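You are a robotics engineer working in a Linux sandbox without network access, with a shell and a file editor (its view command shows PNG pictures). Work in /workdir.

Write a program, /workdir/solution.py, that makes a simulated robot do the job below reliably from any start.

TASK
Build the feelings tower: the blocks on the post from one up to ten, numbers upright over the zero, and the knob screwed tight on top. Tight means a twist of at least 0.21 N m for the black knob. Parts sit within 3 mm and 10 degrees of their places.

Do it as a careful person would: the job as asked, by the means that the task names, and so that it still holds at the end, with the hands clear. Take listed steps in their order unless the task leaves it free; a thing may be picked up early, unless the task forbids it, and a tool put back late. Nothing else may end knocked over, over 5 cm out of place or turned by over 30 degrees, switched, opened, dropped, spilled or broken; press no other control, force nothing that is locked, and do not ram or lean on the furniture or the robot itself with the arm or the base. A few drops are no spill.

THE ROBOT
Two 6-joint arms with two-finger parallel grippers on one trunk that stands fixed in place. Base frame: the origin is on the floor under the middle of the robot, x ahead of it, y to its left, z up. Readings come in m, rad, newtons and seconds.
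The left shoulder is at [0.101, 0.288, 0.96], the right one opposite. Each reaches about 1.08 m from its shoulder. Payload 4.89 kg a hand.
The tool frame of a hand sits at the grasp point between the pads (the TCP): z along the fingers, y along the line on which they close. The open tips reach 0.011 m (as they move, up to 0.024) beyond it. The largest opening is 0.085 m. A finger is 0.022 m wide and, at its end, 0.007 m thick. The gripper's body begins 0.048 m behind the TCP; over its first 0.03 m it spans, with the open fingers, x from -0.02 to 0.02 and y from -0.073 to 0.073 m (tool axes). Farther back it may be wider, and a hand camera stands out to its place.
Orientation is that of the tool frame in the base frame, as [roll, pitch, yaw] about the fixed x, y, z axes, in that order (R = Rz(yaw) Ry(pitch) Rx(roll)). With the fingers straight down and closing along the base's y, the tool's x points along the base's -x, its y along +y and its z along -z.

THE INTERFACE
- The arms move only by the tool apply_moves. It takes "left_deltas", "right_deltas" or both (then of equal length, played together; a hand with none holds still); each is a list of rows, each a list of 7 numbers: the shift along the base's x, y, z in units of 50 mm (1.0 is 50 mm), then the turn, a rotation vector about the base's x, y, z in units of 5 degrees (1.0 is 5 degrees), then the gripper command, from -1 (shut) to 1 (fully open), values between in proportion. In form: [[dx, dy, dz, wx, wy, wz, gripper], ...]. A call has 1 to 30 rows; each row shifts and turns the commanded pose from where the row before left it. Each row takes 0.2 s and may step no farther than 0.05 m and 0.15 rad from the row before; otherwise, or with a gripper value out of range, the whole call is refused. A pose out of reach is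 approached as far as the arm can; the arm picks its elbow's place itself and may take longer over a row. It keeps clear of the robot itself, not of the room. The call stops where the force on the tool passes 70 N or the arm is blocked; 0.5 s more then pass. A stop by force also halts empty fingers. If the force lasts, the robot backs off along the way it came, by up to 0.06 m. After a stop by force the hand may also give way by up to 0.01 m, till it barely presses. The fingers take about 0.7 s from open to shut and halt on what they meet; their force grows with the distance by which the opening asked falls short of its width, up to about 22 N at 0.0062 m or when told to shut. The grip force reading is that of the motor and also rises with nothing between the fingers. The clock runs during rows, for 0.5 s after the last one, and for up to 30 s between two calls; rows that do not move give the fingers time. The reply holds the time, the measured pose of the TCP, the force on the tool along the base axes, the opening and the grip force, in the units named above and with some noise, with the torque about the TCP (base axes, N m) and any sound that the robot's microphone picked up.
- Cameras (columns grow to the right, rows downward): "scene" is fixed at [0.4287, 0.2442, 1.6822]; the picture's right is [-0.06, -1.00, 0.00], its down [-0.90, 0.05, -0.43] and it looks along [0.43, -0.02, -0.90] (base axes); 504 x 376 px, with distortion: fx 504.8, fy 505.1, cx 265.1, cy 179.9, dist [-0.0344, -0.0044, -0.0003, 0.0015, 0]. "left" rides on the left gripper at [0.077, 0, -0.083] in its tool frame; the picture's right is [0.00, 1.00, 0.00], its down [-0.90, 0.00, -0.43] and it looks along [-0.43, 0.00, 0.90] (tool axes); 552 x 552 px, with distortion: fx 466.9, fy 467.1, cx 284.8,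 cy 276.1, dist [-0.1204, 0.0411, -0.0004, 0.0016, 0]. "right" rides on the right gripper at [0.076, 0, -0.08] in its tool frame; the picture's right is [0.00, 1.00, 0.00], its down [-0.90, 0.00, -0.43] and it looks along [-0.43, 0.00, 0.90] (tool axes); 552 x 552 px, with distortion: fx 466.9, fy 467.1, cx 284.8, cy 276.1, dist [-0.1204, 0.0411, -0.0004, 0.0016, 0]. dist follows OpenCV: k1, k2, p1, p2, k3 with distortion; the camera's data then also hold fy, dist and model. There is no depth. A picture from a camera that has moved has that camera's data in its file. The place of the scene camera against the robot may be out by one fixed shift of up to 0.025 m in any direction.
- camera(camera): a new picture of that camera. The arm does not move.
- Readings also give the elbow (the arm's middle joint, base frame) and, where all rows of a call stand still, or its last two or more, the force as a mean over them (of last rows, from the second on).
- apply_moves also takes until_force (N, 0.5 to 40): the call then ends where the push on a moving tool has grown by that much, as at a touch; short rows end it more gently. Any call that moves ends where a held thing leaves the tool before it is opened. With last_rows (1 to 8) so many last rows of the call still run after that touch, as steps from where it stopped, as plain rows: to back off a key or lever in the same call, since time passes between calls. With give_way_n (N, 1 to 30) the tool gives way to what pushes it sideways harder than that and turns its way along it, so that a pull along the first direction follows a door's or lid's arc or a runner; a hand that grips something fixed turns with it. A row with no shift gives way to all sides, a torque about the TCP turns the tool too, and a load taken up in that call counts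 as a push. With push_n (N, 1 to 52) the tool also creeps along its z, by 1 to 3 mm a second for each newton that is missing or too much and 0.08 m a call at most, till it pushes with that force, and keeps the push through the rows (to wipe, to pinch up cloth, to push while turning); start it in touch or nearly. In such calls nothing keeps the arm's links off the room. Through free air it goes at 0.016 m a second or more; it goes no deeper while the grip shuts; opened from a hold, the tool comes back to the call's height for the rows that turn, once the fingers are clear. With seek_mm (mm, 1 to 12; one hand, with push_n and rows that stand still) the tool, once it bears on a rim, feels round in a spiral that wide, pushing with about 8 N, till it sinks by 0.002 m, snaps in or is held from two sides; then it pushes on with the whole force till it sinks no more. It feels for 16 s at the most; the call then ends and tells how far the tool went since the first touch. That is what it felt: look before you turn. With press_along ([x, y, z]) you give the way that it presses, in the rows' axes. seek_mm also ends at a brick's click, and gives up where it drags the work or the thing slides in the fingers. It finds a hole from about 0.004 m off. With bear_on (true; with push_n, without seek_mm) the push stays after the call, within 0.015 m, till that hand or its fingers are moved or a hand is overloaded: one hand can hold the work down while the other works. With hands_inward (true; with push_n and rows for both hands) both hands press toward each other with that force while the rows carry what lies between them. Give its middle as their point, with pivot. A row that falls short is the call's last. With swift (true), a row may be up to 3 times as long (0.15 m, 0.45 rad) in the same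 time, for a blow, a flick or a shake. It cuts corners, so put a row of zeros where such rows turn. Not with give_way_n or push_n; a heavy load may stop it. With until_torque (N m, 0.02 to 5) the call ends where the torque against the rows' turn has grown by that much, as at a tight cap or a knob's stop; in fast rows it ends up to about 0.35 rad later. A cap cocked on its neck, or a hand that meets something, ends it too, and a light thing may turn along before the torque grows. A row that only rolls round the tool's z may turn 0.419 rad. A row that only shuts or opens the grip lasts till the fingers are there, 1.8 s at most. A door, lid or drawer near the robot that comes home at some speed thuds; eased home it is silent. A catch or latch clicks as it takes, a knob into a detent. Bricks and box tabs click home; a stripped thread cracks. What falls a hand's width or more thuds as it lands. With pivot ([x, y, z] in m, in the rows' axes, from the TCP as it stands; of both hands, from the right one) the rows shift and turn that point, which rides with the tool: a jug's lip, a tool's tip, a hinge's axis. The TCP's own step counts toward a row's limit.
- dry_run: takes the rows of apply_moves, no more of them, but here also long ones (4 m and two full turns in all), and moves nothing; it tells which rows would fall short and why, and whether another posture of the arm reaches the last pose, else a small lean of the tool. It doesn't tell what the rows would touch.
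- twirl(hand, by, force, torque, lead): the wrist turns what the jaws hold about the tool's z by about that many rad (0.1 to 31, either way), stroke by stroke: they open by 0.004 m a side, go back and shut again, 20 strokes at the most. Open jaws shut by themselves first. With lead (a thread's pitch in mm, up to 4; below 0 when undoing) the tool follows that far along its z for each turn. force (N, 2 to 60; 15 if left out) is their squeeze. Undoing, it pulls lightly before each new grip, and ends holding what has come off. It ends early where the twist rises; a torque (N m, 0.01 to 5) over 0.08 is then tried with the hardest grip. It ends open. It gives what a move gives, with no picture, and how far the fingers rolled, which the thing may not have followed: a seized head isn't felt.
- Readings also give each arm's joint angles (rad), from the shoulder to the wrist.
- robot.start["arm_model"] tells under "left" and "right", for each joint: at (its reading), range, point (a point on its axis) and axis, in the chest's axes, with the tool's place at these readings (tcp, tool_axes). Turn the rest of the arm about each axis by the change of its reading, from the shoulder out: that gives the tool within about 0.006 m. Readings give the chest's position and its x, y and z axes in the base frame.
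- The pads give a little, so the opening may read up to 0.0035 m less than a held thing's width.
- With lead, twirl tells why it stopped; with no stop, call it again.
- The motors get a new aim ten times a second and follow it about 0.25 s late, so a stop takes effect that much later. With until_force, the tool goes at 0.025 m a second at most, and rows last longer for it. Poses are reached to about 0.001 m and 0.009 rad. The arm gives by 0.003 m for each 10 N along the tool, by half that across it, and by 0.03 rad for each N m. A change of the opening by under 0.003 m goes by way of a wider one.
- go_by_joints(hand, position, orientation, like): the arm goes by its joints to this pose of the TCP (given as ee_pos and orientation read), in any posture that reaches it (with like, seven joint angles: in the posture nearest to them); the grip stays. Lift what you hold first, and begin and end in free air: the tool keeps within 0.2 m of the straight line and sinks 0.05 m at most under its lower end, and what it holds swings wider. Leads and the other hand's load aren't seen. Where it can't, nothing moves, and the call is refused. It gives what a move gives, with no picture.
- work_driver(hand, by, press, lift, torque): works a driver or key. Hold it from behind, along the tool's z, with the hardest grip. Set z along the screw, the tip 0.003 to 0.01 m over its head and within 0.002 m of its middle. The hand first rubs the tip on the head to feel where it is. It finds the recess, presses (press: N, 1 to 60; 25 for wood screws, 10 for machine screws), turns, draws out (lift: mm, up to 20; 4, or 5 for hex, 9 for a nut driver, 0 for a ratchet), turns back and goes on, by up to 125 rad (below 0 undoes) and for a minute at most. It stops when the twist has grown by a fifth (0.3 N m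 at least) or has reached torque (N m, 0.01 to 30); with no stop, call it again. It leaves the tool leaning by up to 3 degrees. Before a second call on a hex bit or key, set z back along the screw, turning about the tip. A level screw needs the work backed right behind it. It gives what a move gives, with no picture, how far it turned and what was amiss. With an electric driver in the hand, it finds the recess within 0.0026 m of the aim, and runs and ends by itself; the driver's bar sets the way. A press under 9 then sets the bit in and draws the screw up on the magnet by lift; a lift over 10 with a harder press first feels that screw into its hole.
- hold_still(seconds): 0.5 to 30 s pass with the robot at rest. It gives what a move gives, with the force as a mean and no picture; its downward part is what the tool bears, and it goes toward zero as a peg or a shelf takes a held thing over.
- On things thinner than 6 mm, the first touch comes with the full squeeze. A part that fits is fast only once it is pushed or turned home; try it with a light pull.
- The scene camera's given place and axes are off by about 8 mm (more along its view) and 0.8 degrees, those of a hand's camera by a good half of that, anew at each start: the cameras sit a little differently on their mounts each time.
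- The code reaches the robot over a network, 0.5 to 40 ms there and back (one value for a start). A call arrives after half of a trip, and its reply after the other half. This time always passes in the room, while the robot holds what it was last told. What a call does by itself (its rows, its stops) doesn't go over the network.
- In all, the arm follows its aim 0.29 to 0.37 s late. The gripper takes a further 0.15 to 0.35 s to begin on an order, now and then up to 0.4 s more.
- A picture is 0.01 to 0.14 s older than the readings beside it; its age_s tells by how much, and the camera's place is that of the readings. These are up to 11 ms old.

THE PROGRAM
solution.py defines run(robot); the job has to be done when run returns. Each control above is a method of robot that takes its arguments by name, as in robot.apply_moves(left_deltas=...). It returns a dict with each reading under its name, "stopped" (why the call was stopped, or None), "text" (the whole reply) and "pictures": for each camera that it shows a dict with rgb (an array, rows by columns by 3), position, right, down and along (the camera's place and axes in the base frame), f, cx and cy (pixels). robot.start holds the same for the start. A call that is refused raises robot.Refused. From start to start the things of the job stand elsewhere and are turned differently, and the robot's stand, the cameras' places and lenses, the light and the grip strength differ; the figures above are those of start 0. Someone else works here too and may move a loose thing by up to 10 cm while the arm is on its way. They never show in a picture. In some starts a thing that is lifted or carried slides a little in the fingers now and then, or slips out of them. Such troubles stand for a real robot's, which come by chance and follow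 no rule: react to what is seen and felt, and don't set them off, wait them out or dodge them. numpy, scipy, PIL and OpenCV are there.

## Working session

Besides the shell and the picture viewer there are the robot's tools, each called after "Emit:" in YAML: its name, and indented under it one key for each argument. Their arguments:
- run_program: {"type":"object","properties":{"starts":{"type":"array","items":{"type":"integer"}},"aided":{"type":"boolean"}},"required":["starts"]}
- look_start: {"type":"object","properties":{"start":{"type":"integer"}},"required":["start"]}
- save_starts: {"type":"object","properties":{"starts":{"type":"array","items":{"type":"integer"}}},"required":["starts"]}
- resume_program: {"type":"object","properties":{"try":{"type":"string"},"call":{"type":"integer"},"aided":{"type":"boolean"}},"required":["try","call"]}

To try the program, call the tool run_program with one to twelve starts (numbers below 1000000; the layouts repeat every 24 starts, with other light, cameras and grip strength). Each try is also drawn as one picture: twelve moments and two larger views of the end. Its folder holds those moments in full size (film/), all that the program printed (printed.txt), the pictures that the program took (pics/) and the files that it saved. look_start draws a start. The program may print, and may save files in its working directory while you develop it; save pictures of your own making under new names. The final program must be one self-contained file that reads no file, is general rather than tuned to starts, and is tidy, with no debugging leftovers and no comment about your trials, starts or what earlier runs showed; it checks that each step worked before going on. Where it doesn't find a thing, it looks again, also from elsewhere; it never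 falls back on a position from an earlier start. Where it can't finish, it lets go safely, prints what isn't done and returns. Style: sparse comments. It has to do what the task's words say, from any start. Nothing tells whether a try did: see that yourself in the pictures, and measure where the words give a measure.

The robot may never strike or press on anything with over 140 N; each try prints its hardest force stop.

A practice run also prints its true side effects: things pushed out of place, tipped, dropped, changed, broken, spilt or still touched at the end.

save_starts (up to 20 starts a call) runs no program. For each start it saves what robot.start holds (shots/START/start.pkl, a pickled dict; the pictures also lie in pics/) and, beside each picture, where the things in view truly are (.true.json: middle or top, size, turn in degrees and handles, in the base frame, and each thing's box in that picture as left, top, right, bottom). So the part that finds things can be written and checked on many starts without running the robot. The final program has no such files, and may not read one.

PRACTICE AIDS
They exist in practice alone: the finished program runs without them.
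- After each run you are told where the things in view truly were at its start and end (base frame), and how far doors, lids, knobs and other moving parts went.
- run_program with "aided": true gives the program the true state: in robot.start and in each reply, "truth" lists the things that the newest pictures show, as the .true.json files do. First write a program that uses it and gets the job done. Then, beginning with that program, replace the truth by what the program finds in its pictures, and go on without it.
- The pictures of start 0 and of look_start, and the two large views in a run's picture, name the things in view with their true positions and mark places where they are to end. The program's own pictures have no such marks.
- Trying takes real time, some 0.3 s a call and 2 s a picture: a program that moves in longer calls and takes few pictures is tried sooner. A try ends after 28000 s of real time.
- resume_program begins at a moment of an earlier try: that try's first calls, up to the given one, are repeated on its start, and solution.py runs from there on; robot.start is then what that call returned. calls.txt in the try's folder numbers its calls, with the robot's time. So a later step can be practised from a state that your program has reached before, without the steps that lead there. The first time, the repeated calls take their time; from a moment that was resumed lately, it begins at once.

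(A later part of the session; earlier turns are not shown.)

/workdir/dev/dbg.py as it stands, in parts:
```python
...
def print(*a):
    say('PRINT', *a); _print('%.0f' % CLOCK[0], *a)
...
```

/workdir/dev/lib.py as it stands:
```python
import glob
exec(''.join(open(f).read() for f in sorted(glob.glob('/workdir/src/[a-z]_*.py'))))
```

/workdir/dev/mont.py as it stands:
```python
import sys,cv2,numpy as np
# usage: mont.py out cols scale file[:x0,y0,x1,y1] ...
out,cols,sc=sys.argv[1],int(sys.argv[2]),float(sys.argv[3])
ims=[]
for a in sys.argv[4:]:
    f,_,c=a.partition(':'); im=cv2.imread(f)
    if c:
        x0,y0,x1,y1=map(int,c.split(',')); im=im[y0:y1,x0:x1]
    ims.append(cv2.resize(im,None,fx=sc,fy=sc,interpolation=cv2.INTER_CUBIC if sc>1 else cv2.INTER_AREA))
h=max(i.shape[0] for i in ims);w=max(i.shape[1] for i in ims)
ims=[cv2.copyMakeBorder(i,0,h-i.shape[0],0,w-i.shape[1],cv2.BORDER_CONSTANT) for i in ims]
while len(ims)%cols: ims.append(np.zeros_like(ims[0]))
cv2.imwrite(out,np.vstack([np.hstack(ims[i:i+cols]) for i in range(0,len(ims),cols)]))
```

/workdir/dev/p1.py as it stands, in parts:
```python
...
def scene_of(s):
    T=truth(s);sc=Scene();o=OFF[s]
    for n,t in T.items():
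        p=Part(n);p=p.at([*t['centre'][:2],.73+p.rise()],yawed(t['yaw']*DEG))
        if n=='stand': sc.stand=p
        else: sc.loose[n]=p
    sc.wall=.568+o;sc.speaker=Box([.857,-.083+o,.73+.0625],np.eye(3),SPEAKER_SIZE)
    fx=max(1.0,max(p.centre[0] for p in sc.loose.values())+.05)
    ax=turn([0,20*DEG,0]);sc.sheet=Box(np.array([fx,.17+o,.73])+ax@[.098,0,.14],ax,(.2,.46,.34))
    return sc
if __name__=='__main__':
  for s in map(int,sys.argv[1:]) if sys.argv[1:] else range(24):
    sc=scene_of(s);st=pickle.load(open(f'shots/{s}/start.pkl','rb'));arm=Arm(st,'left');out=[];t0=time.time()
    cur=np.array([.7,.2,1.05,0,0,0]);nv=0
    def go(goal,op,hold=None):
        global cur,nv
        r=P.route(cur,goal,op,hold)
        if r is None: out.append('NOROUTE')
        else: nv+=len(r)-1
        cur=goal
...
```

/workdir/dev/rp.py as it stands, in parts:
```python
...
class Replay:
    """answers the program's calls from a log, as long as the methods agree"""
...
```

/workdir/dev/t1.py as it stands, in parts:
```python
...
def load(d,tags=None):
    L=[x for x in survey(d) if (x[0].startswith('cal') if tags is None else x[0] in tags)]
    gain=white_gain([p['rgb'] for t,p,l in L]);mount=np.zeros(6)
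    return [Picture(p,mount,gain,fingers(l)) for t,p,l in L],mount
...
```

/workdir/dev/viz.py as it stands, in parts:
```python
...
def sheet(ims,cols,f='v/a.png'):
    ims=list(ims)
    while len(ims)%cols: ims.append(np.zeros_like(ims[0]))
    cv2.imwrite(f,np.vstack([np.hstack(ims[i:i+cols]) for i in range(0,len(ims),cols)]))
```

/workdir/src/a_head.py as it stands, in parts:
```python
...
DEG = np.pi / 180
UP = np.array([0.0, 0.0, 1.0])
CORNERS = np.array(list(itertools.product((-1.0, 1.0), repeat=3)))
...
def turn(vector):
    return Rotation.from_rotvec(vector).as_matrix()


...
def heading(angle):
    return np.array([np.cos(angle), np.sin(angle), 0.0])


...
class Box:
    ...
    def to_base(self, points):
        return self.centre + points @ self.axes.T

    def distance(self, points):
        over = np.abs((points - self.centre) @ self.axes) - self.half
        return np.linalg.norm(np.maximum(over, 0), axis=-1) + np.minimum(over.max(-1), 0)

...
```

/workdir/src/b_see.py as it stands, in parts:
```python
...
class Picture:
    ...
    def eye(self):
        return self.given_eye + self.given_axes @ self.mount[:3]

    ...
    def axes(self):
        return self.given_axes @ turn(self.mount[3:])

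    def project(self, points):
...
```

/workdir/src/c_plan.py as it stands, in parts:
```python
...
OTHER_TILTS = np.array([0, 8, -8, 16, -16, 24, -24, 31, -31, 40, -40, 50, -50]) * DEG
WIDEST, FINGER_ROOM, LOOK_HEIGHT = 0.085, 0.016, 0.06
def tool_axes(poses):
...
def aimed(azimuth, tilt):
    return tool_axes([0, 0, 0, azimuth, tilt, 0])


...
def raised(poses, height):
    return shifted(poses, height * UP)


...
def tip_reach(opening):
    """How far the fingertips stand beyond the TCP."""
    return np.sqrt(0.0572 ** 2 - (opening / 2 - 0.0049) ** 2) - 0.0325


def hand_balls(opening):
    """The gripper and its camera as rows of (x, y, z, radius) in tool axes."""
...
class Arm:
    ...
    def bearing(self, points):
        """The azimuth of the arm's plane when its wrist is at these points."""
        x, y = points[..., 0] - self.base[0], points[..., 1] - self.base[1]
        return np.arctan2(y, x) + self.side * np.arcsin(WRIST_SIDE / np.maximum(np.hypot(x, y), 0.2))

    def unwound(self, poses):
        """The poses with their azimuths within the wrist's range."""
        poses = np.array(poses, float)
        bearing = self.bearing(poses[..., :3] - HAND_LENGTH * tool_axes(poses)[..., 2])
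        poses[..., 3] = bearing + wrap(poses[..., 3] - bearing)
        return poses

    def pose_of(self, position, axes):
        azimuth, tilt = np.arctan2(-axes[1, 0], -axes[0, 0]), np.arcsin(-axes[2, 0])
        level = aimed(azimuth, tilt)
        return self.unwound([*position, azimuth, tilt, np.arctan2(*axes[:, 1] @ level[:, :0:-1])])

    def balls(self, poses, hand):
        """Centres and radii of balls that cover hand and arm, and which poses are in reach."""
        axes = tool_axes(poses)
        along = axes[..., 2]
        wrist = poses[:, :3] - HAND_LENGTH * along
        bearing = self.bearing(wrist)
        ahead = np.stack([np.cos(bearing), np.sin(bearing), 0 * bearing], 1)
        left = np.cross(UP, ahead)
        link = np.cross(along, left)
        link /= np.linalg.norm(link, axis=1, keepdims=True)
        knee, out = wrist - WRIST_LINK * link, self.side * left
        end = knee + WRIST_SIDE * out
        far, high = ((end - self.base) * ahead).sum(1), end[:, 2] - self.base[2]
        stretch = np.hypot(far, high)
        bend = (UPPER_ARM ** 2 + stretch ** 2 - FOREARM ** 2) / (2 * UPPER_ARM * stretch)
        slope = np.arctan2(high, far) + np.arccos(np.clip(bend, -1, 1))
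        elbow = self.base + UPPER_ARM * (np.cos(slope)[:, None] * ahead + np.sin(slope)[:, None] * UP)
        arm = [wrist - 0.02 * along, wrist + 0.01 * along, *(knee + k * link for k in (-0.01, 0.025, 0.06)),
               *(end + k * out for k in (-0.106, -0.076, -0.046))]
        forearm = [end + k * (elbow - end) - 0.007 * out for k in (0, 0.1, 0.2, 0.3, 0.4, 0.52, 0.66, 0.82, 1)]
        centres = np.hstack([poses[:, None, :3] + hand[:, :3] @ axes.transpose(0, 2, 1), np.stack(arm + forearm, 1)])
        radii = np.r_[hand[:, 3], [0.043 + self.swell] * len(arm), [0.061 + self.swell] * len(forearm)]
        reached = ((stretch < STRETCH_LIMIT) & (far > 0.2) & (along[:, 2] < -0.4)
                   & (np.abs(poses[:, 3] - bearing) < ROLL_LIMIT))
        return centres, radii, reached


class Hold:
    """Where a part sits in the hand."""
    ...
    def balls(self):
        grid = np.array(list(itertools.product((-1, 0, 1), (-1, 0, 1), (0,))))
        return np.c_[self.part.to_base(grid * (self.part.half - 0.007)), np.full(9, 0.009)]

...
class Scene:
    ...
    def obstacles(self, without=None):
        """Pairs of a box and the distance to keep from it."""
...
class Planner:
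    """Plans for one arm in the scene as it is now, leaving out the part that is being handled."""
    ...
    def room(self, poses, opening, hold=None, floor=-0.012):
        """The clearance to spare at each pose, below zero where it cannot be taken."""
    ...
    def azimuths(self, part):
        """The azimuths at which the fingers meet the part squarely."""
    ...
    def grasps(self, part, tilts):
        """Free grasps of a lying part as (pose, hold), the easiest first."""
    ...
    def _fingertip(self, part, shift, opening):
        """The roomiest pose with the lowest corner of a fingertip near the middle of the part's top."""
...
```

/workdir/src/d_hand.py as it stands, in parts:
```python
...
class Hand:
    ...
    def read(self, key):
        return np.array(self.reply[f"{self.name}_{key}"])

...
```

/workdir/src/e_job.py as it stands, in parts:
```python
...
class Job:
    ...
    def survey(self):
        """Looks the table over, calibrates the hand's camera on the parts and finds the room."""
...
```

```bash
cd /workdir && python - <<'EOF'
def sub(f,a,b,n=1):
    s=open(f).read(); assert s.count(a)>=1,(f,a); assert n!=1 or s.count(a)==1,(f,a,s.count(a)); open(f,'w').write(s.replace(a,b))
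C='src/c_plan.py'
sub(C,"""        arm = [wrist - 0.02 * along, wrist + 0.01 * along, *(knee + k * link for k in (-0.01, 0.025, 0.06)),
               *(end + k * out for k in (-0.106, -0.076, -0.046))]
        forearm = [end + k * (elbow - end) - 0.007 * out for k in (0, 0.1, 0.2, 0.3, 0.4, 0.52, 0.66, 0.82, 1)]
        centres = np.hstack([poses[:, None, :3] + hand[:, :3] @ axes.transpose(0, 2, 1), np.stack(arm + forearm, 1)])
        radii = np.r_[hand[:, 3], [0.043 + self.swell] * len(arm), [0.061 + self.swell] * len(forearm)]
""","""        caps = [wrist - 0.02 * along, knee - 0.02 * link, end + 0.02 * out]
        joints = [wrist + 0.01 * along, *(knee + k * link for k in (0.005, 0.035, 0.065)),
                  *(end - k * out for k in (0.106, 0.076, 0.046))]
        forearm = [end + k * (elbow - end) - 0.007 * out for k in (0, 0.1, 0.2, 0.3, 0.4, 0.52, 0.66, 0.82, 1)]
        centres = np.hstack([poses[:, None, :3] + hand[:, :3] @ axes.transpose(0, 2, 1),
                             np.stack(caps + joints + forearm, 1)])
        radii = np.r_[hand[:, 3], np.repeat([0.049, 0.043, 0.061], [len(caps), len(joints), len(forearm)]) + self.swell]
""")
sub('dev/p1.py',"""    fx=max(1.0,max(p.centre[0] for p in sc.loose.values())+.05)
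    ax=turn([0,20*DEG,0]);sc.sheet=Box(np.array([fx,.17+o,.73])+ax@[.098,0,.14],ax,(.2,.46,.34))
""","""    c,ax=pickle.load(open('/workdir/dev/sheets.pkl','rb'))[s];sc.sheet=Box(c+[.003,0,0],ax,(.2,.46,.34))
""")
EOF
cat > dev/p7.py <<'EOF'
from p1 import *
def rough(P,part,lim,lift,op=FINGER_ROOM):
    rng=np.random.default_rng(0);best=[]
    for az in P.azimuths(part):
        t=rng.uniform(-1,1,(400,5));width=Hold(part,part.centre,aimed(az,0)).width
        for spread in (.3,.2,.1,.05,0):
            v=t*lim;poses=np.c_[np.zeros((len(t),3)),az+v[:,0],v[:,1],v[:,2]];A=tool_axes(poses)
            opening=min(width+op+.022*np.sin(lim[0]),WIDEST)
            tips=np.array([(x,y,tip_reach(width)) for x in(-.011,.011) for y in(-width/2-.004,width/2+.004)])@A.transpose(0,2,1)
            poses[:,:3]=part.centre+v[:,3:4]*heading(az)-tips.mean(1)
            poses[:,2]=P.scene.table+.002+(v[:,4]+lim[4])-tips[...,2].min(1)
            poses=P.arm.unwound(poses);room=np.minimum(P.room(poses,opening),np.minimum(P.room(raised(poses,lift),opening),P.room(raised(poses,lift/2),opening)))
            val=room.clip(max=.006)-.0005*np.abs(t).sum(1);o=np.argsort(-val)[:12]
            t=np.vstack([t[o],(t[o].repeat(10,0)+rng.normal(0,spread,(120,5))).clip(-1,1)])
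        best.append((round(room[o[0]]*1e3,1),(v[o[0]]/[DEG,DEG,DEG,1e-3,1e-3]).round().tolist(),round(poses[o[0],3]/DEG)))
    return max(best)
for s in map(int,sys.argv[1:]):
    sc=scene_of(s);arm=Arm(pickle.load(open(f'shots/{s}/start.pkl','rb')),'left')
    for n in list(range(1,11)):
        P=Planner(sc,arm,n);part=sc.loose[n]
        if not P.grasps(part,OTHER_TILTS):
            print(s,n,part.centre.round(3),round(part.yaw/DEG))
            for name,lim,lift in (('plain',[0,60,0,0,0],.03),('slide',[0,60,0,8,1.5],.03),('az20',[20,60,0,8,1.5],.03),('az20 lean10',[20,60,10,8,1.5],.03),('az30 lean12',[30,60,12,8,1.5],.03)):
                print('    ',name,rough(P,part,np.array(lim)*[DEG,DEG,DEG,1e-3,1e-3],lift),flush=True)
        del sc.loose[n];sc.stacked=n
EOF
OMP_NUM_THREADS=1 python dev/p7.py $(seq 0 11) > /tmp/p_a.txt 2>&1 & OMP_NUM_THREADS=1 python dev/p7.py $(seq 12 23) > /tmp/p_b.txt 2>&1; wait; cat /tmp/p_a.txt /tmp/p_b.txt
```

```text
2 1 [0.93  0.068 0.739] 65
     plain (np.float64(-2.7), [0.0, 4.0, 0.0, -0.0, 0.0], -25)
     slide (np.float64(2.0), [-0.0, 3.0, 0.0, -6.0, 1.0], -25)
     az20 (np.float64(13.3), [16.0, -37.0, -0.0, 0.0, -0.0], 81)
     az20 lean10 (np.float64(14.4), [11.0, 33.0, -2.0, 0.0, 0.0], -104)
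     az30 lean12 (np.float64(14.0), [4.0, 27.0, -8.0, -0.0, -0.0], -21)
4 1 [ 0.941 -0.02   0.739] 15
     plain (np.float64(-20.9), [0.0, 28.0, -0.0, 0.0, 0.0], -75)
     slide (np.float64(-21.0), [0.0, 28.0, 0.0, -1.0, 1.0], -75)
     az20 (np.float64(-15.8), [-5.0, 30.0, -0.0, -8.0, -0.0], -80)
     az20 lean10 (np.float64(-13.8), [-16.0, 26.0, -5.0, -7.0, 1.0], -91)
     az30 lean12 (np.float64(-11.3), [-30.0, -28.0, 11.0, 0.0, 0.0], 75)
7 1 [0.928 0.073 0.739] 99
     plain (np.float64(3.9), [-0.0, -60.0, 0.0, 0.0, 0.0], 99)
     slide (np.float64(6.1), [-0.0, -60.0, 0.0, 2.0, -0.0], 99)
     az20 (np.float64(7.2), [2.0, -60.0, 0.0, 5.0, -0.0], 101)
     az20 lean10 (np.float64(6.3), [1.0, -60.0, -2.0, 3.0, 0.0], 100)
     az30 lean12 (np.float64(7.3), [30.0, 33.0, -11.0, -1.0, -1.0], -51)
8 1 [0.917 0.073 0.739] 101
     plain (np.float64(-1.2), [-0.0, -10.0, -0.0, 0.0, 0.0], 101)
     slide (np.float64(-0.5), [0.0, -10.0, -0.0, -2.0, 0.0], 101)
     az20 (np.float64(6.4), [-20.0, 43.0, -0.0, -0.0, 0.0], -9)
     az20 lean10 (np.float64(7.2), [-20.0, 36.0, 1.0, 0.0, 0.0], -9)
     az30 lean12 (np.float64(10.7), [11.0, 6.0, -9.0, 1.0, -0.0], -158)
10 1 [0.948 0.059 0.739] -133
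     plain (np.float64(0.9), [-0.0, 9.0, 0.0, -0.0, 0.0], -43)
     slide (np.float64(4.7), [0.0, -8.0, -0.0, 8.0, 1.0], 137)
     az20 (np.float64(12.0), [-14.0, -49.0, 0.0, 0.0, 0.0], 123)
     az20 lean10 (np.float64(10.3), [-12.0, -50.0, -1.0, -0.0, -0.0], 125)
     az30 lean12 (np.float64(19.0), [26.0, 40.0, -9.0, -1.0, -0.0], -107)
15 1 [0.97  0.002 0.739] -138
     plain (np.float64(-5.3), [0.0, -59.0, 0.0, 0.0, -0.0], 132)
     slide (np.float64(-5.4), [-0.0, -57.0, -0.0, 1.0, 0.0], 132)
     az20 (np.float64(2.1), [-16.0, -40.0, -0.0, -2.0, 1.0], 116)
     az20 lean10 (np.float64(2.3), [-19.0, 41.0, -2.0, 5.0, -0.0], -67)
     az30 lean12 (np.float64(2.4), [-30.0, 38.0, -8.0, -1.0, 0.0], -78)
17 6 [0.927 0.108 0.739] 43
     plain (np.float64(7.3), [0.0, -2.0, -0.0, 0.0, -0.0], 133)
     slide (np.float64(8.2), [0.0, -2.0, -0.0, 1.0, -0.0], 133)
     az20 (np.float64(8.0), [1.0, 2.0, 0.0, 3.0, -1.0], -46)
     az20 lean10 (np.float64(14.1), [-1.0, -1.0, 2.0, 4.0, -0.0], 42)
     az30 lean12 (np.float64(10.6), [11.0, -1.0, -1.0, 0.0, -0.0], 144)
18 1 [0.929 0.019 0.739] 154
     plain (np.float64(-20.7), [0.0, 8.0, -0.0, 0.0, 0.0], -26)
     slide (np.float64(-19.2), [0.0, 59.0, -0.0, -8.0, -0.0], -26)
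     az20 (np.float64(-7.8), [-20.0, -58.0, 0.0, -7.0, -0.0], 134)
     az20 lean10 (np.float64(-4.4), [2.0, 23.0, -9.0, -7.0, 1.0], -114)
     az30 lean12 (np.float64(-5.4), [-5.0, 23.0, -12.0, 1.0, 1.0], -121)
```

```bash
cd /workdir && cat > dev/p8.py <<'EOF'
from p1 import *
exec(open('dev/p7.py').read().split('for s in')[0])
def why(P,pose,op):
    c,r,ok=P.arm.balls(pose[None],hand_balls(op));c=c[0];out=[]
    for i,(b,m) in enumerate(P.scene.obstacles(1)):
        d=b.distance(c)-r-m
        if d.min()<.006: out.append((getattr(b,'name',None) or (b.half*2).round(2).tolist(),int(d.argmin()),round(d.min()*1e3)))
    return out
for s in map(int,sys.argv[1:]):
  for hand in ('left','right'):
    sc=scene_of(s);arm=Arm(pickle.load(open(f'shots/{s}/start.pkl','rb')),hand)
    P=Planner(sc,arm,1);part=sc.loose[1]
    print(s,hand,'grasp',rough(P,part,np.array([20,60,10,8,1.5])*[DEG,DEG,DEG,1e-3,1e-3],.03),flush=True)
    for sh in ([0,.04,0],[-.01,.03,0]):
      for op in (0,WIDEST):
        room,pose=P._fingertip(part,np.array(sh),op);print('    drag',sh,op,round(room*1e3,1),(pose[3:]/DEG).round(),why(P,pose,op))
EOF
OMP_NUM_THREADS=1 python dev/p8.py 4 15 > /tmp/p_a.txt 2>&1 & OMP_NUM_THREADS=1 python dev/p8.py 18 > /tmp/p_b.txt 2>&1; wait; cat /tmp/p_a.txt /tmp/p_b.txt; python -c "
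import sys;sys.path.insert(0,'dev')
from lib import *
for i,b in enumerate(hand_balls(0)): print(i,(b*1e3).round(),end='; ')"
```

```text
4 left grasp (np.float64(-13.8), [-16.0, 26.0, -5.0, -7.0, 1.0], -91)
    drag [0, 0.04, 0] 0 -10.3 [-135.  -13.  -50.] [([0.01, 0.01, 0.19], 43, -10), ([0.07, 1.0, 0.25], 10, -10)]
    drag [0, 0.04, 0] 0.085 -19.4 [-168.    2.  -39.] [([0.01, 0.01, 0.19], 44, -19), ([0.2, 0.46, 0.34], 25, -17), ([0.07, 1.0, 0.25], 28, -19)]
    drag [-0.01, 0.03, 0] 0 -7.1 [-133.   -7.  -50.] [([0.01, 0.01, 0.19], 43, -3), ([0.07, 1.0, 0.25], 10, -7)]
    drag [-0.01, 0.03, 0] 0.085 -16.6 [ 87. -41.  50.] [([0.01, 0.01, 0.19], 43, -16), ('stand', 34, -6), ([0.2, 0.46, 0.34], 13, -17), ([0.07, 1.0, 0.25], 7, -17)]
4 right grasp (np.float64(-15.0), [20.0, -15.0, 9.0, -7.0, -2.0], -145)
    drag [0, 0.04, 0] 0 -9.2 [-30. -12. -26.] [([0.07, 1.0, 0.25], 29, -9), ([1.02, 0.92, 0.6], 28, -8)]
    drag [0, 0.04, 0] 0.085 -4.7 [-31. -11. -34.] [([0.2, 0.46, 0.34], 0, 1), ([0.07, 1.0, 0.25], 24, -5), ([1.02, 0.92, 0.6], 28, -4)]
    drag [-0.01, 0.03, 0] 0 -12.6 [ 74. -20.  38.] [([0.07, 1.0, 0.25], 26, -13)]
    drag [-0.01, 0.03, 0] 0.085 -4.9 [-29. -10. -33.] [([0.2, 0.46, 0.34], 0, -4), ([0.07, 1.0, 0.25], 24, -5), ([1.02, 0.92, 0.6], 28, -3)]
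15 left grasp (np.float64(2.3), [-19.0, 41.0, -2.0, 5.0, -0.0], -67)
    drag [0, 0.04, 0] 0 10.4 [-167.  -28.  -31.] []
    drag [0, 0.04, 0] 0.085 10.4 [-14.  38.  -3.] []
    drag [-0.01, 0.03, 0] 0 11.3 [-157.  -21.  -39.] []
    drag [-0.01, 0.03, 0] 0.085 10.9 [-4. 34. -1.] []
15 right grasp (np.float64(-1.9), [4.0, -22.0, 0.0, -4.0, 1.0], -134)
    drag [0, 0.04, 0] 0 -1.7 [-123.  -32.   -0.] [([0.07, 1.0, 0.25], 22, -2), ([1.02, 0.92, 0.6], 9, 0)]
    drag [0, 0.04, 0] 0.085 -0.0 [-46.  -3. -37.] [([0.07, 1.0, 0.25], 29, 0)]
    drag [-0.01, 0.03, 0] 0 0.9 [-125.  -26.   -1.] [([0.07, 1.0, 0.25], 22, 6), ([1.02, 0.92, 0.6], 30, 1)]
    drag [-0.01, 0.03, 0] 0.085 4.5 [-44.   2. -35.] [([0.07, 1.0, 0.25], 27, 5)]
18 left grasp (np.float64(-4.4), [2.0, 23.0, -9.0, -7.0, 1.0], -114)
    drag [0, 0.04, 0] 0 9.5 [118. -50.  22.] []
    drag [0, 0.04, 0] 0.085 6.6 [-83.  38. -44.] []
    drag [-0.01, 0.03, 0] 0 10.4 [139. -53.   3.] []
    drag [-0.01, 0.03, 0] 0.085 7.0 [-99.  32. -50.] []
18 right grasp (np.float64(-11.2), [-20.0, -55.0, 7.0, 2.0, 1.0], 134)
    drag [0, 0.04, 0] 0 7.4 [-77.  38. -33.] []
    drag [0, 0.04, 0] 0.085 -0.6 [ 99. -29.  50.] [([0.07, 1.0, 0.25], 27, -1)]
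    drag [-0.01, 0.03, 0] 0 9.7 [-131.  -11.  -41.] []
    drag [-0.01, 0.03, 0] 0.085 4.1 [-83.  36. -50.] [([0.07, 1.0, 0.25], 20, 4)]
0 [-7.  4. 20.  4.]; 1 [ 7.  4. 20.  4.]; 2 [-5.  6. 10.  8.]; 3 [-5.  6. -2.  8.]; 4 [ 5.  6. 10.  8.]; 5 [ 5.  6. -2.  8.]; 6 [  0.   7. -16.  11.]; 7 [  0.  17. -26.  15.]; 8 [  0.  31. -52.  16.]; 9 [  0.  45. -78.  16.]; 10 [  0.  22. -70.  24.]; 11 [ 79.   6. -92.  13.]; 12 [  85.    6. -104.   13.]; 13 [-7. -4. 20.  4.]; 14 [ 7. -4. 20.  4.]; 15 [-5. -6. 10.  8.]; 16 [-5. -6. -2.  8.]; 17 [ 5. -6. 10.  8.]; 18 [ 5. -6. -2.  8.]; 19 [  0.  -7. -16.  11.]; 20 [  0. -17. -26.  15.]; 21 [  0. -31. -52.  16.]; 22 [  0. -45. -78.  16.]; 23 [  0. -22. -70.  24.]; 24 [ 79.  -6. -92.  13.]; 25 [  85.   -6. -104.   13.]; 26 [  0.   0. -70.  24.]; 27 [  55.    0. -105.   18.]; 28 [ -36.    0. -100.   23.]; 29 [   0.    0. -110.   41.]; 30 [   0.    0. -135.   41.]; 31 [   0.    0. -160.   41.]; 32 [   0.    0. -190.   41.]; 
```

```bash
cd /workdir && cat > dev/p9.py <<'EOF'
from p1 import *
exec(open('dev/p8.py').read().split('for s in')[0].replace('from p1 import *',''))
def search(f,dims,n=6000,groups=6):
    rng=np.random.default_rng(0);t=rng.uniform(-1,1,(n,dims));v=f(t)[0];res=[]
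    for g in range(groups):
        i=v.argmax();cur=t[i:i+1];v[np.linalg.norm(t[:,:3]-cur[0,:3],axis=1)<.4]=-9
        for spread in (.2,.15,.1,.07,.05,.03,.02):
            c=np.vstack([cur,(cur[rng.integers(len(cur),size=120)]+rng.normal(0,spread,(120,dims))*[.5,1,1,3,3,3][:dims]).clip(-1,1)]);val,poses=f(c);o=np.argsort(-val)[:6];cur=c[o]
        res.append((val[o[0]],poses[o[0]],cur[0]))
    return sorted(res,key=lambda r:-r[0])
s=int(sys.argv[1]);hand=sys.argv[2]
sc=scene_of(s);arm=Arm(pickle.load(open(f'shots/{s}/start.pkl','rb')),hand);P=Planner(sc,arm,1);Q=Planner(sc,arm);part=sc.loose[1]
for mode in ('top','side'):
  for op in (0,WIDEST):
    u=heading(100*DEG);L=.03;w=np.cross(UP,u);smax=(-(part.to_base(part.shape)-part.centre)@u).max()
    corners=np.array([(x,y,tip_reach(op)) for x in(-.009,.009) for y in(-op/2-.004,op/2+.004)])
    def f(t):
        poses=np.c_[np.zeros((len(t),3)),t[:,:3]*[163*DEG,62*DEG,50*DEG]];poses[:,3]+=arm.bearing(part.centre)
        tips=corners@tool_axes(poses).transpose(0,2,1);low=tips[np.arange(len(t)),tips[...,2].argmin(1)]
        if mode=='top': at=part.centre+.007*UP+.014*(t[:,3:4]*u+t[:,4:5]*w);go=np.tile(L*u,(len(t),1))
        else: back=smax+.016+.012*t[:,3:4];at=part.centre+.002*UP-back*u+.012*t[:,4:5]*w;go=(back-smax+L-.008)*u
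        poses[:,:3]=at-low;r=(P if mode=='top' else Q).room(poses,op);k=np.argsort(-r)[:300];r2=np.full(len(t),-2.)
        e=poses[k].copy();e[:,:3]+=go[k]
        r2[k]=np.min([r[k],P.room(e,op),P.room((e+poses[k])/2,op),P.room(raised(poses[k],.015),op),P.room(raised(e,.015),op)],0)
        return r2,poses
    for val,pose,t in search(f,5)[:3]: print(hand,mode,op,round(val*1e3,1),(pose[3:]/DEG).round(),t[3:].round(1),why(P,pose,op),flush=True)
EOF
OMP_NUM_THREADS=1 python dev/p9.py 4 left > /tmp/p_a.txt 2>&1 & OMP_NUM_THREADS=1 python dev/p9.py 4 right > /tmp/p_b.txt 2>&1; wait; cat /tmp/p_a.txt /tmp/p_b.txt
```

```text
Traceback (most recent call last):
  File "/workdir/dev/p9.py", line 2, in <module>
    exec(open('dev/p8.py').read().split('for s in')[0].replace('from p1 import *',''))
    ~~~~^^^^^^^^^^^^^^^^^^^^^^^^^^^^^^^^^^^^^^^^^^^^^^^^^^^^^^^^^^^^^^^^^^^^^^^^^^^^^^
  File "<string>", line 2
    exec(open('dev/p7.py').read().split('
                                        ^
SyntaxError: unterminated string literal (detected at line 2)
Traceback (most recent call last):
  File "/workdir/dev/p9.py", line 2, in <module>
    exec(open('dev/p8.py').read().split('for s in')[0].replace('from p1 import *',''))
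    ~~~~^^^^^^^^^^^^^^^^^^^^^^^^^^^^^^^^^^^^^^^^^^^^^^^^^^^^^^^^^^^^^^^^^^^^^^^^^^^^^^
  File "<string>", line 2
    exec(open('dev/p7.py').read().split('
                                        ^
SyntaxError: unterminated string literal (detected at line 2)
```

```bash
cd /workdir && cat >> dev/p1.py <<'EOF'
def why(P,pose,op,n=1):
    c,r,ok=P.arm.balls(pose[None],hand_balls(op));c=c[0];out=[]
    for i,(b,m) in enumerate(P.scene.obstacles(n)):
        d=b.distance(c)-r-m
        if d.min()<.006: out.append((getattr(b,'name',None) or (b.half*2).round(2).tolist(),int(d.argmin()),round(d.min()*1e3)))
    return out
EOF
sed -i 2d dev/p9.py; OMP_NUM_THREADS=1 python dev/p9.py 4 left > /tmp/p_a.txt 2>&1 & OMP_NUM_THREADS=1 python dev/p9.py 4 right > /tmp/p_b.txt 2>&1; wait; cat /tmp/p_a.txt /tmp/p_b.txt
```

```text
left top 0 -3.6 [-130.   -5.  -50.] [1.  0.7] [([0.01, 0.01, 0.19], 43, 6), ([0.07, 1.0, 0.25], 28, -4)]
left top 0 -4.1 [-138.   19.  -20.] [1.  0.8] [([0.01, 0.01, 0.19], 44, -4), ([0.2, 0.46, 0.34], 12, -1), ([0.07, 1.0, 0.25], 28, -3)]
left top 0 -5.8 [ 87. -27.   2.] [1. 1.] [([0.01, 0.01, 0.19], 44, -6), ([0.07, 1.0, 0.25], 8, -4)]
left top 0.085 -10.0 [107. -62. -27.] [ 0.9 -0.4] [(6, 28, 4), ([0.01, 0.01, 0.19], 34, -10), ([0.2, 0.46, 0.34], 20, -7), ([0.07, 1.0, 0.25], 1, -9)]
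left top 0.085 -15.6 [144. -58.   8.] [1.  0.1] [(4, 34, 1), ([0.01, 0.01, 0.19], 43, 3), ('stand', 43, -16), ([0.2, 0.46, 0.34], 14, -15), ([0.07, 1.0, 0.25], 7, -15)]
left top 0.085 -15.6 [120. -56.  29.] [ 1.  -0.1] [(4, 34, 6), ([0.01, 0.01, 0.19], 43, -5), ('stand', 43, -15), ([0.2, 0.46, 0.34], 13, -16), ([0.07, 1.0, 0.25], 8, -15)]
left side 0 -14.3 [-6. 13. 35.] [-1.  -0.4] [([0.01, 0.01, 0.19], 44, -9), ([0.2, 0.46, 0.34], 28, 4), ([0.07, 1.0, 0.25], 24, 5)]
left side 0 -14.3 [ 62. -33.  21.] [-1.  0.] [([0.01, 0.01, 0.19], 44, -9), ([0.07, 1.0, 0.25], 8, -2)]
left side 0 -14.8 [144. -27. -28.] [-0.9  0.8] [([0.01, 0.01, 0.19], 44, -11), ([0.07, 1.0, 0.25], 9, -10)]
left side 0.085 -15.3 [-17.  23.  42.] [-1. -1.] [([0.01, 0.01, 0.19], 44, -10), ([0.2, 0.46, 0.34], 7, -5), ([0.07, 1.0, 0.25], 29, -3)]
left side 0.085 -17.3 [ 29. -15.  48.] [-1.  -0.7] [([0.01, 0.01, 0.19], 44, -7), ([0.2, 0.46, 0.34], 28, 1), ([0.07, 1.0, 0.25], 11, -14), ([1.02, 0.92, 0.6], 14, -17)]
left side 0.085 -17.5 [ 56. -29.  38.] [-1.  -0.5] [([0.01, 0.01, 0.19], 44, -15), ([0.2, 0.46, 0.34], 22, -1), ([0.07, 1.0, 0.25], 9, 1), ([1.02, 0.92, 0.6], 14, 3)]
right top 0 -9.2 [-42.   0. -20.] [ 0.9 -1. ] [([0.07, 1.0, 0.25], 27, -9), ([1.02, 0.92, 0.6], 28, -1)]
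right top 0 -10.7 [-93.  38. -46.] [ 1.  -0.6] [(6, 24, 2), ([0.07, 1.0, 0.25], 28, -11)]
right top 0 -10.8 [-38. -10. -27.] [-0.6 -1. ] [([0.07, 1.0, 0.25], 24, -10), ([1.02, 0.92, 0.6], 28, -11)]
right top 0.085 -2.0 [-118.  -18.  -19.] [ 0.7 -1. ] [([0.07, 1.0, 0.25], 22, -1), ([1.02, 0.92, 0.6], 9, -2)]
right top 0.085 -2.4 [69. 18. 19.] [ 0.3 -1. ] [([0.07, 1.0, 0.25], 9, 0), ([1.02, 0.92, 0.6], 22, -2)]
right top 0.085 -3.2 [-30. -13. -35.] [0.9 0. ] [([0.2, 0.46, 0.34], 0, -1), ([0.07, 1.0, 0.25], 24, -3), ([1.02, 0.92, 0.6], 31, -1)]
right side 0 -11.0 [-43. -14. -27.] [-1.  -0.9] [([0.07, 1.0, 0.25], 24, -10), ([1.02, 0.92, 0.6], 28, -11)]
right side 0 -11.2 [-46. -13. -23.] [-1. -1.] [([0.07, 1.0, 0.25], 24, -9), ([1.02, 0.92, 0.6], 28, -11)]
right side 0 -11.7 [-33. -13. -25.] [-1.   0.2] [([0.07, 1.0, 0.25], 24, -10), ([1.02, 0.92, 0.6], 28, -12)]
right side 0.085 -6.4 [82.  7. 26.] [-0.1 -1. ] [([0.07, 1.0, 0.25], 9, 0), ([1.02, 0.92, 0.6], 29, -6)]
right side 0.085 -6.7 [-98.  -6. -26.] [-0.2 -1. ] [([0.07, 1.0, 0.25], 22, 0), ([1.02, 0.92, 0.6], 29, -5)]
right side 0.085 -7.6 [-96. -12. -25.] [-1.  -0.9] [([0.07, 1.0, 0.25], 22, -3), ([1.02, 0.92, 0.6], 29, -6)]
```

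```bash
cd /workdir && cat > dev/k4.py <<'EOF'
from rp import *
d='runs/008_start28';R=Replay(d);job=Job(R);job.survey();sc=job.scene;L=R.L;arm=job.hand.arm
print(arm.base,sc.speaker.centre)
sp=sc.speaker;g=np.array(list(itertools.product(np.linspace(-1,1,36),np.linspace(-1,1,36),np.linspace(-1,1,62))));g=g[np.abs(g).max(1)>.999];pts=sp.to_base(g*sp.half)
for i in (14,15,16,17,18,19,24,25,26,27,28,29):
    o=L[i][2];pose=arm.pose_of(np.array(o['left_ee_pos']),Rotation.from_euler('xyz',o['left_orientation']).as_matrix());A=tool_axes(pose)
    h=hand_balls(0);loc=(pts-pose[:3])@A;D=cdist(loc,h[:,:3])-h[:,3];k=D.min(1).argmin()
    F=np.array(o['left_force']);M=np.array(o['left_moment'])
    print(i,o['left_ee_pos'],'clear %.3f'%D.min(),'at',loc[k].round(3),'F',F,'M',M,'Ftool',(F@A).round(1),'Mtool',(M@A).round(2),o['left_grip_width'],(o['stopped'] or '')[:30])
for p in ([.955,-.02,.772,-170*DEG,0,0],[.945,-.02,.772,-170*DEG,0,0],[.955,-.02,.772,148*DEG,0,0],[.93,-.02,.772,-170*DEG,0,0]):
    print(p[:3],arm.balls(np.array([p]),hand_balls(0))[2])
EOF
OMP_NUM_THREADS=1 python dev/k4.py; python dev/mont.py v/a.png 2 1.3 runs/008_start28/film/01_56s.png runs/008_start28/film/03_144s.png
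```

```text
[0.060168 0.419776 0.9601  ] [ 0.8575     -0.0365      0.79299404]
14 [0.9294, 0.003, 0.7972] clear 0.006 at [-0.026  0.031 -0.056] F [-3.4  5.4  8.5] M [-0.39  0.51 -0.44] Ftool [  2.    2.5 -10.2] Mtool [ 0.07 -0.75 -0.2 ] 0.0001 
15 [0.9267, 0.0034, 0.7875] clear 0.006 at [-0.023  0.035 -0.057] F [1.6 6.7 5. ] M [-0.48  0.44 -0.61] Ftool [ 6.2  1.3 -5.6] Mtool [-0.05 -0.88 -0.11] 0.0001 
16 [0.9271, 0.0038, 0.788] clear 0.006 at [-0.023  0.035 -0.057] F [ 0.3 12.1 -1.1] M [-0.79  0.02 -0.94] Ftool [ 8.8 -6.6 -5.2] Mtool [-0.6  -1.06  0.13] 0.0001 
17 [0.9276, 0.0037, 0.7883] clear 0.006 at [-0.024  0.035 -0.057] F [-0.1 15.  -4.3] M [-0.92 -0.31 -1.16] Ftool [ 10.5 -10.5  -4.9] Mtool [-0.94 -1.13  0.34] 0.0001 
18 [0.9274, 0.0031, 0.788] clear 0.006 at [-0.023  0.035 -0.057] F [-0.5  0.8 -0.1] M [-0.02  0.02 -0.01] Ftool [ 0.2 -0.7 -0.6] Mtool [-0.   -0.03 -0.02] 0.0001 stopped in row 2 (left hand): 
19 [0.9144, 0.0259, 0.7873] clear 0.020 at [-0.033  0.026 -0.018] F [-0.4  0.5  0.3] M [0.01 0.02 0.  ] Ftool [ 0.1 -0.2 -0.7] Mtool [ 0.02 -0.01 -0.  ] 0.0001 
24 [0.9281, 0.0031, 0.7912] clear 0.006 at [-0.025  0.034 -0.058] F [-0.3 -0.3  0.1] M [0.01 0.03 0.01] Ftool [-0.4  0.1 -0.1] Mtool [ 0.03 -0.   -0.02] 0.0 
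25 [0.9289, 0.0032, 0.7915] clear 0.006 at [-0.025  0.034 -0.058] F [-2.   3.6  0.2] M [-0.21 -0.07 -0.29] Ftool [ 1.2 -2.4 -3.1] Mtool [-0.21 -0.28  0.1 ] 0.0 
26 [0.9285, 0.003, 0.791] clear 0.006 at [-0.025  0.034 -0.058] F [0.6 3.7 1.9] M [-0.29  0.15 -0.35] Ftool [ 3.2 -0.  -2.8] Mtool [-0.11 -0.47 -0.02] 0.0 
27 [0.9281, 0.003, 0.7906] clear 0.006 at [-0.057  0.014 -0.085] F [0.4 6.1 1.8] M [-0.36  0.22 -0.42] Ftool [ 4.8 -1.3 -4. ] Mtool [-0.11 -0.58 -0.05] 0.0 
28 [0.9276, 0.0028, 0.7889] clear 0.006 at [-0.025  0.034 -0.058] F [ 1.8  3.8 -1.6] M [-0.25 -0.07 -0.3 ] Ftool [ 3.9 -2.2  0.1] Mtool [-0.23 -0.31  0.09] 0.0 stopped in row 1 (left hand): 
29 [0.9171, 0.0179, 0.789] clear 0.015 at [-0.03   0.021 -0.024] F [0.2 0.5 0.7] M [0.01 0.   0.02] Ftool [ 0.5  0.4 -0.6] Mtool [ 0.01  0.02 -0.01] 0.0 
[0.955, -0.02, 0.772] [False]
[0.945, -0.02, 0.772] [False]
[0.955, -0.02, 0.772] [False]
[0.93, -0.02, 0.772] [False]
```

View /workdir/v/a.png

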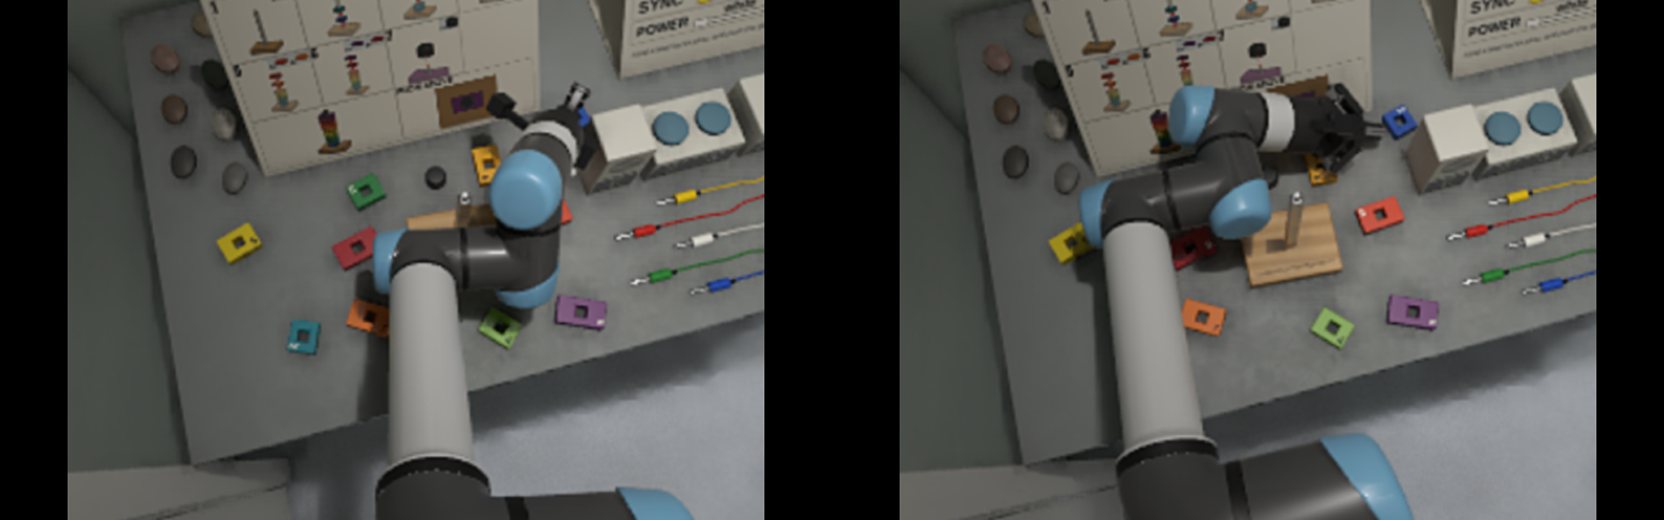

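```bash
cd /workdir && cat > dev/m4.py <<'EOF'
from rp import *
d=sys.argv[1];R=Replay(d);job=Job(R);job.survey();sc=job.scene;pics=job.pictures[2][:6]
x,y,_=sc.speaker.centre;T=sc.table
def up(xs,ys,h): return Box([x+np.mean(xs),y+np.mean(ys),T+h/2],np.eye(3),(np.ptp(xs),np.ptp(ys),h))
ax=turn([0,20*DEG,0])
boxes=[sc.speaker,up((-.04,.04),(-.165,-.045),.05),up((-.04,.04),(-.33,-.18),.055),Box(np.array([x+.13,y-.05-.15,T])+ax@[0,0,.12],ax,(.002,.3,.24))]
boxes=eval(sys.argv[2]) if len(sys.argv)>2 else boxes
ims=[]
for p in (pics[2],pics[3],pics[5]):
    im=(255*(p.raw[...,::-1]/255.)**.7).astype(np.uint8).copy();im=cv2.resize(im,None,fx=1.1,fy=1.1)
    for b in boxes:
        c=b.to_base(CORNERS*b.half)
        for i,j in itertools.combinations(range(8),2):
            if np.abs(CORNERS[i]-CORNERS[j]).sum()==2:
                q=p.project(np.linspace(c[i],c[j],12));q=q[q[:,0]>-900]
                if len(q): cv2.polylines(im,[((q+.5)*1.1-.5).round().astype(np.int32)],False,(0,0,255),1)
    ims.append(im)
cv2.imwrite('v/a.png',np.hstack(ims))
EOF
OMP_NUM_THREADS=1 python dev/m4.py runs/008_start37
```

```text
(no output)
```

View /workdir/v/a.png

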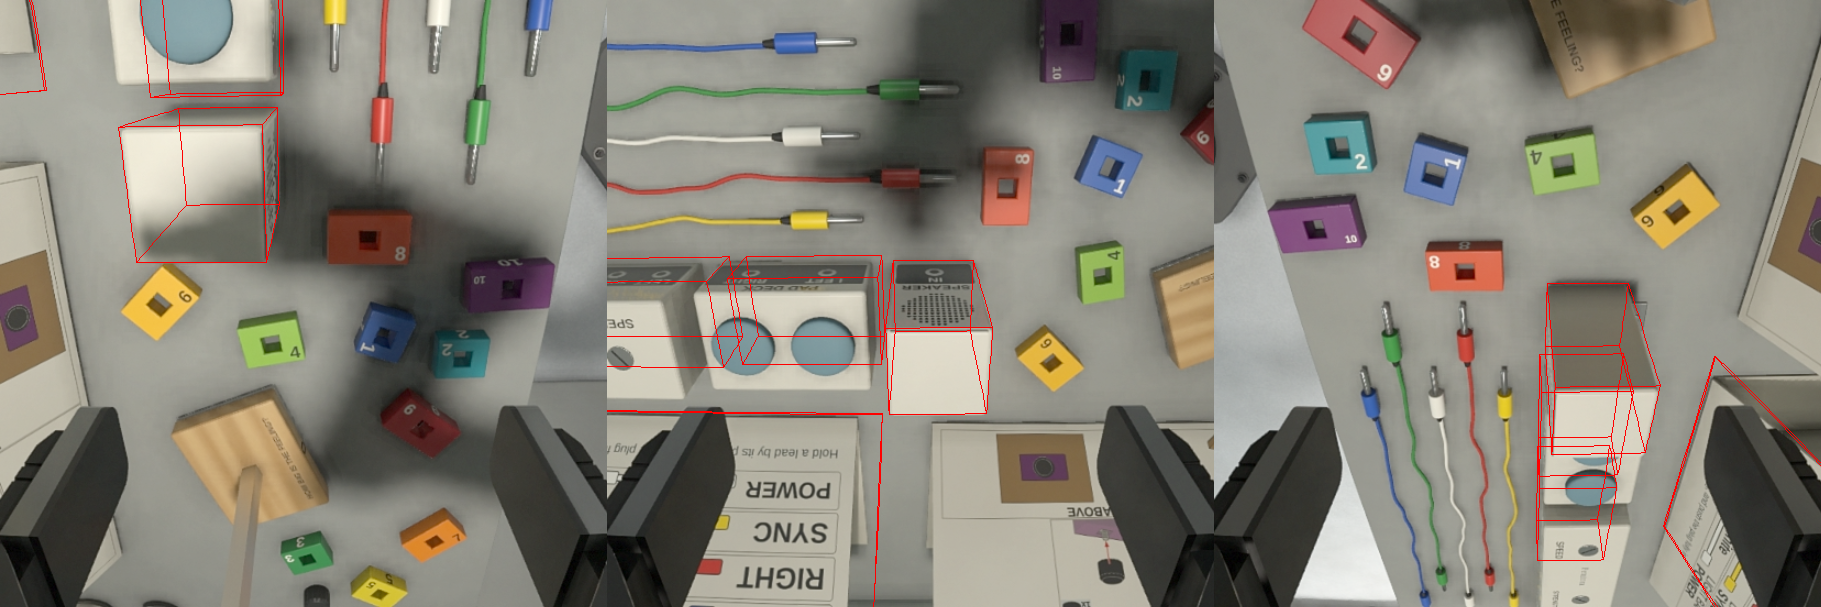

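```bash
cd /workdir && cat > dev/m5.py <<'EOF'
from rp import *
from scipy.optimize import least_squares
R=Replay('runs/008_start37');job=Job(R);job.survey();sc=job.scene;pics=job.pictures[2][:6];P=[pics[2],pics[3],pics[5]]
o=np.r_[sc.speaker.centre[:2],sc.table]
def tri(**k):
    f=lambda x:np.concatenate([P[int(n[1])].project(x)-((np.array(v)-[607*int(n[1]),0]+.5)/1.1-.5) for n,v in k.items()])
    r=least_squares(f,o+[0,-.05,.03]);return (r.x-o).round(3),np.abs(r.fun).max().round(1)
print('deck rear left',tri(p0=(117,83),p1=(870,389)))
print('deck front left',tri(p0=(272,83),p1=(876,292)))
print('deck rear right',tri(p1=(710,389),p2=(1630,504)))
print('card foot',tri(p0=(33,52),p1=(858,418),p2=(1716,377)))
print('sheet foot right',tri(p0=(45,163),p1=(932,423),p2=(1739,318)), sc.sheet.to_base(np.array([-.098,-.23,-.14]))-o)
EOF
OMP_NUM_THREADS=1 python dev/m5.py
```

```text
deck rear left (array([ 0.053, -0.054,  0.067]), np.float64(0.4))
deck front left (array([-0.035, -0.05 ,  0.065]), np.float64(5.6))
deck rear right (array([ 0.053, -0.189,  0.069]), np.float64(0.0))
card foot (array([ 0.135, -0.075,  0.002]), np.float64(1.8))
sheet foot right (array([0.138, 0.001, 0.005]), np.float64(1.7)) [ 1.43583103e-01 -1.83965698e-02 -1.27874316e-05]
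```

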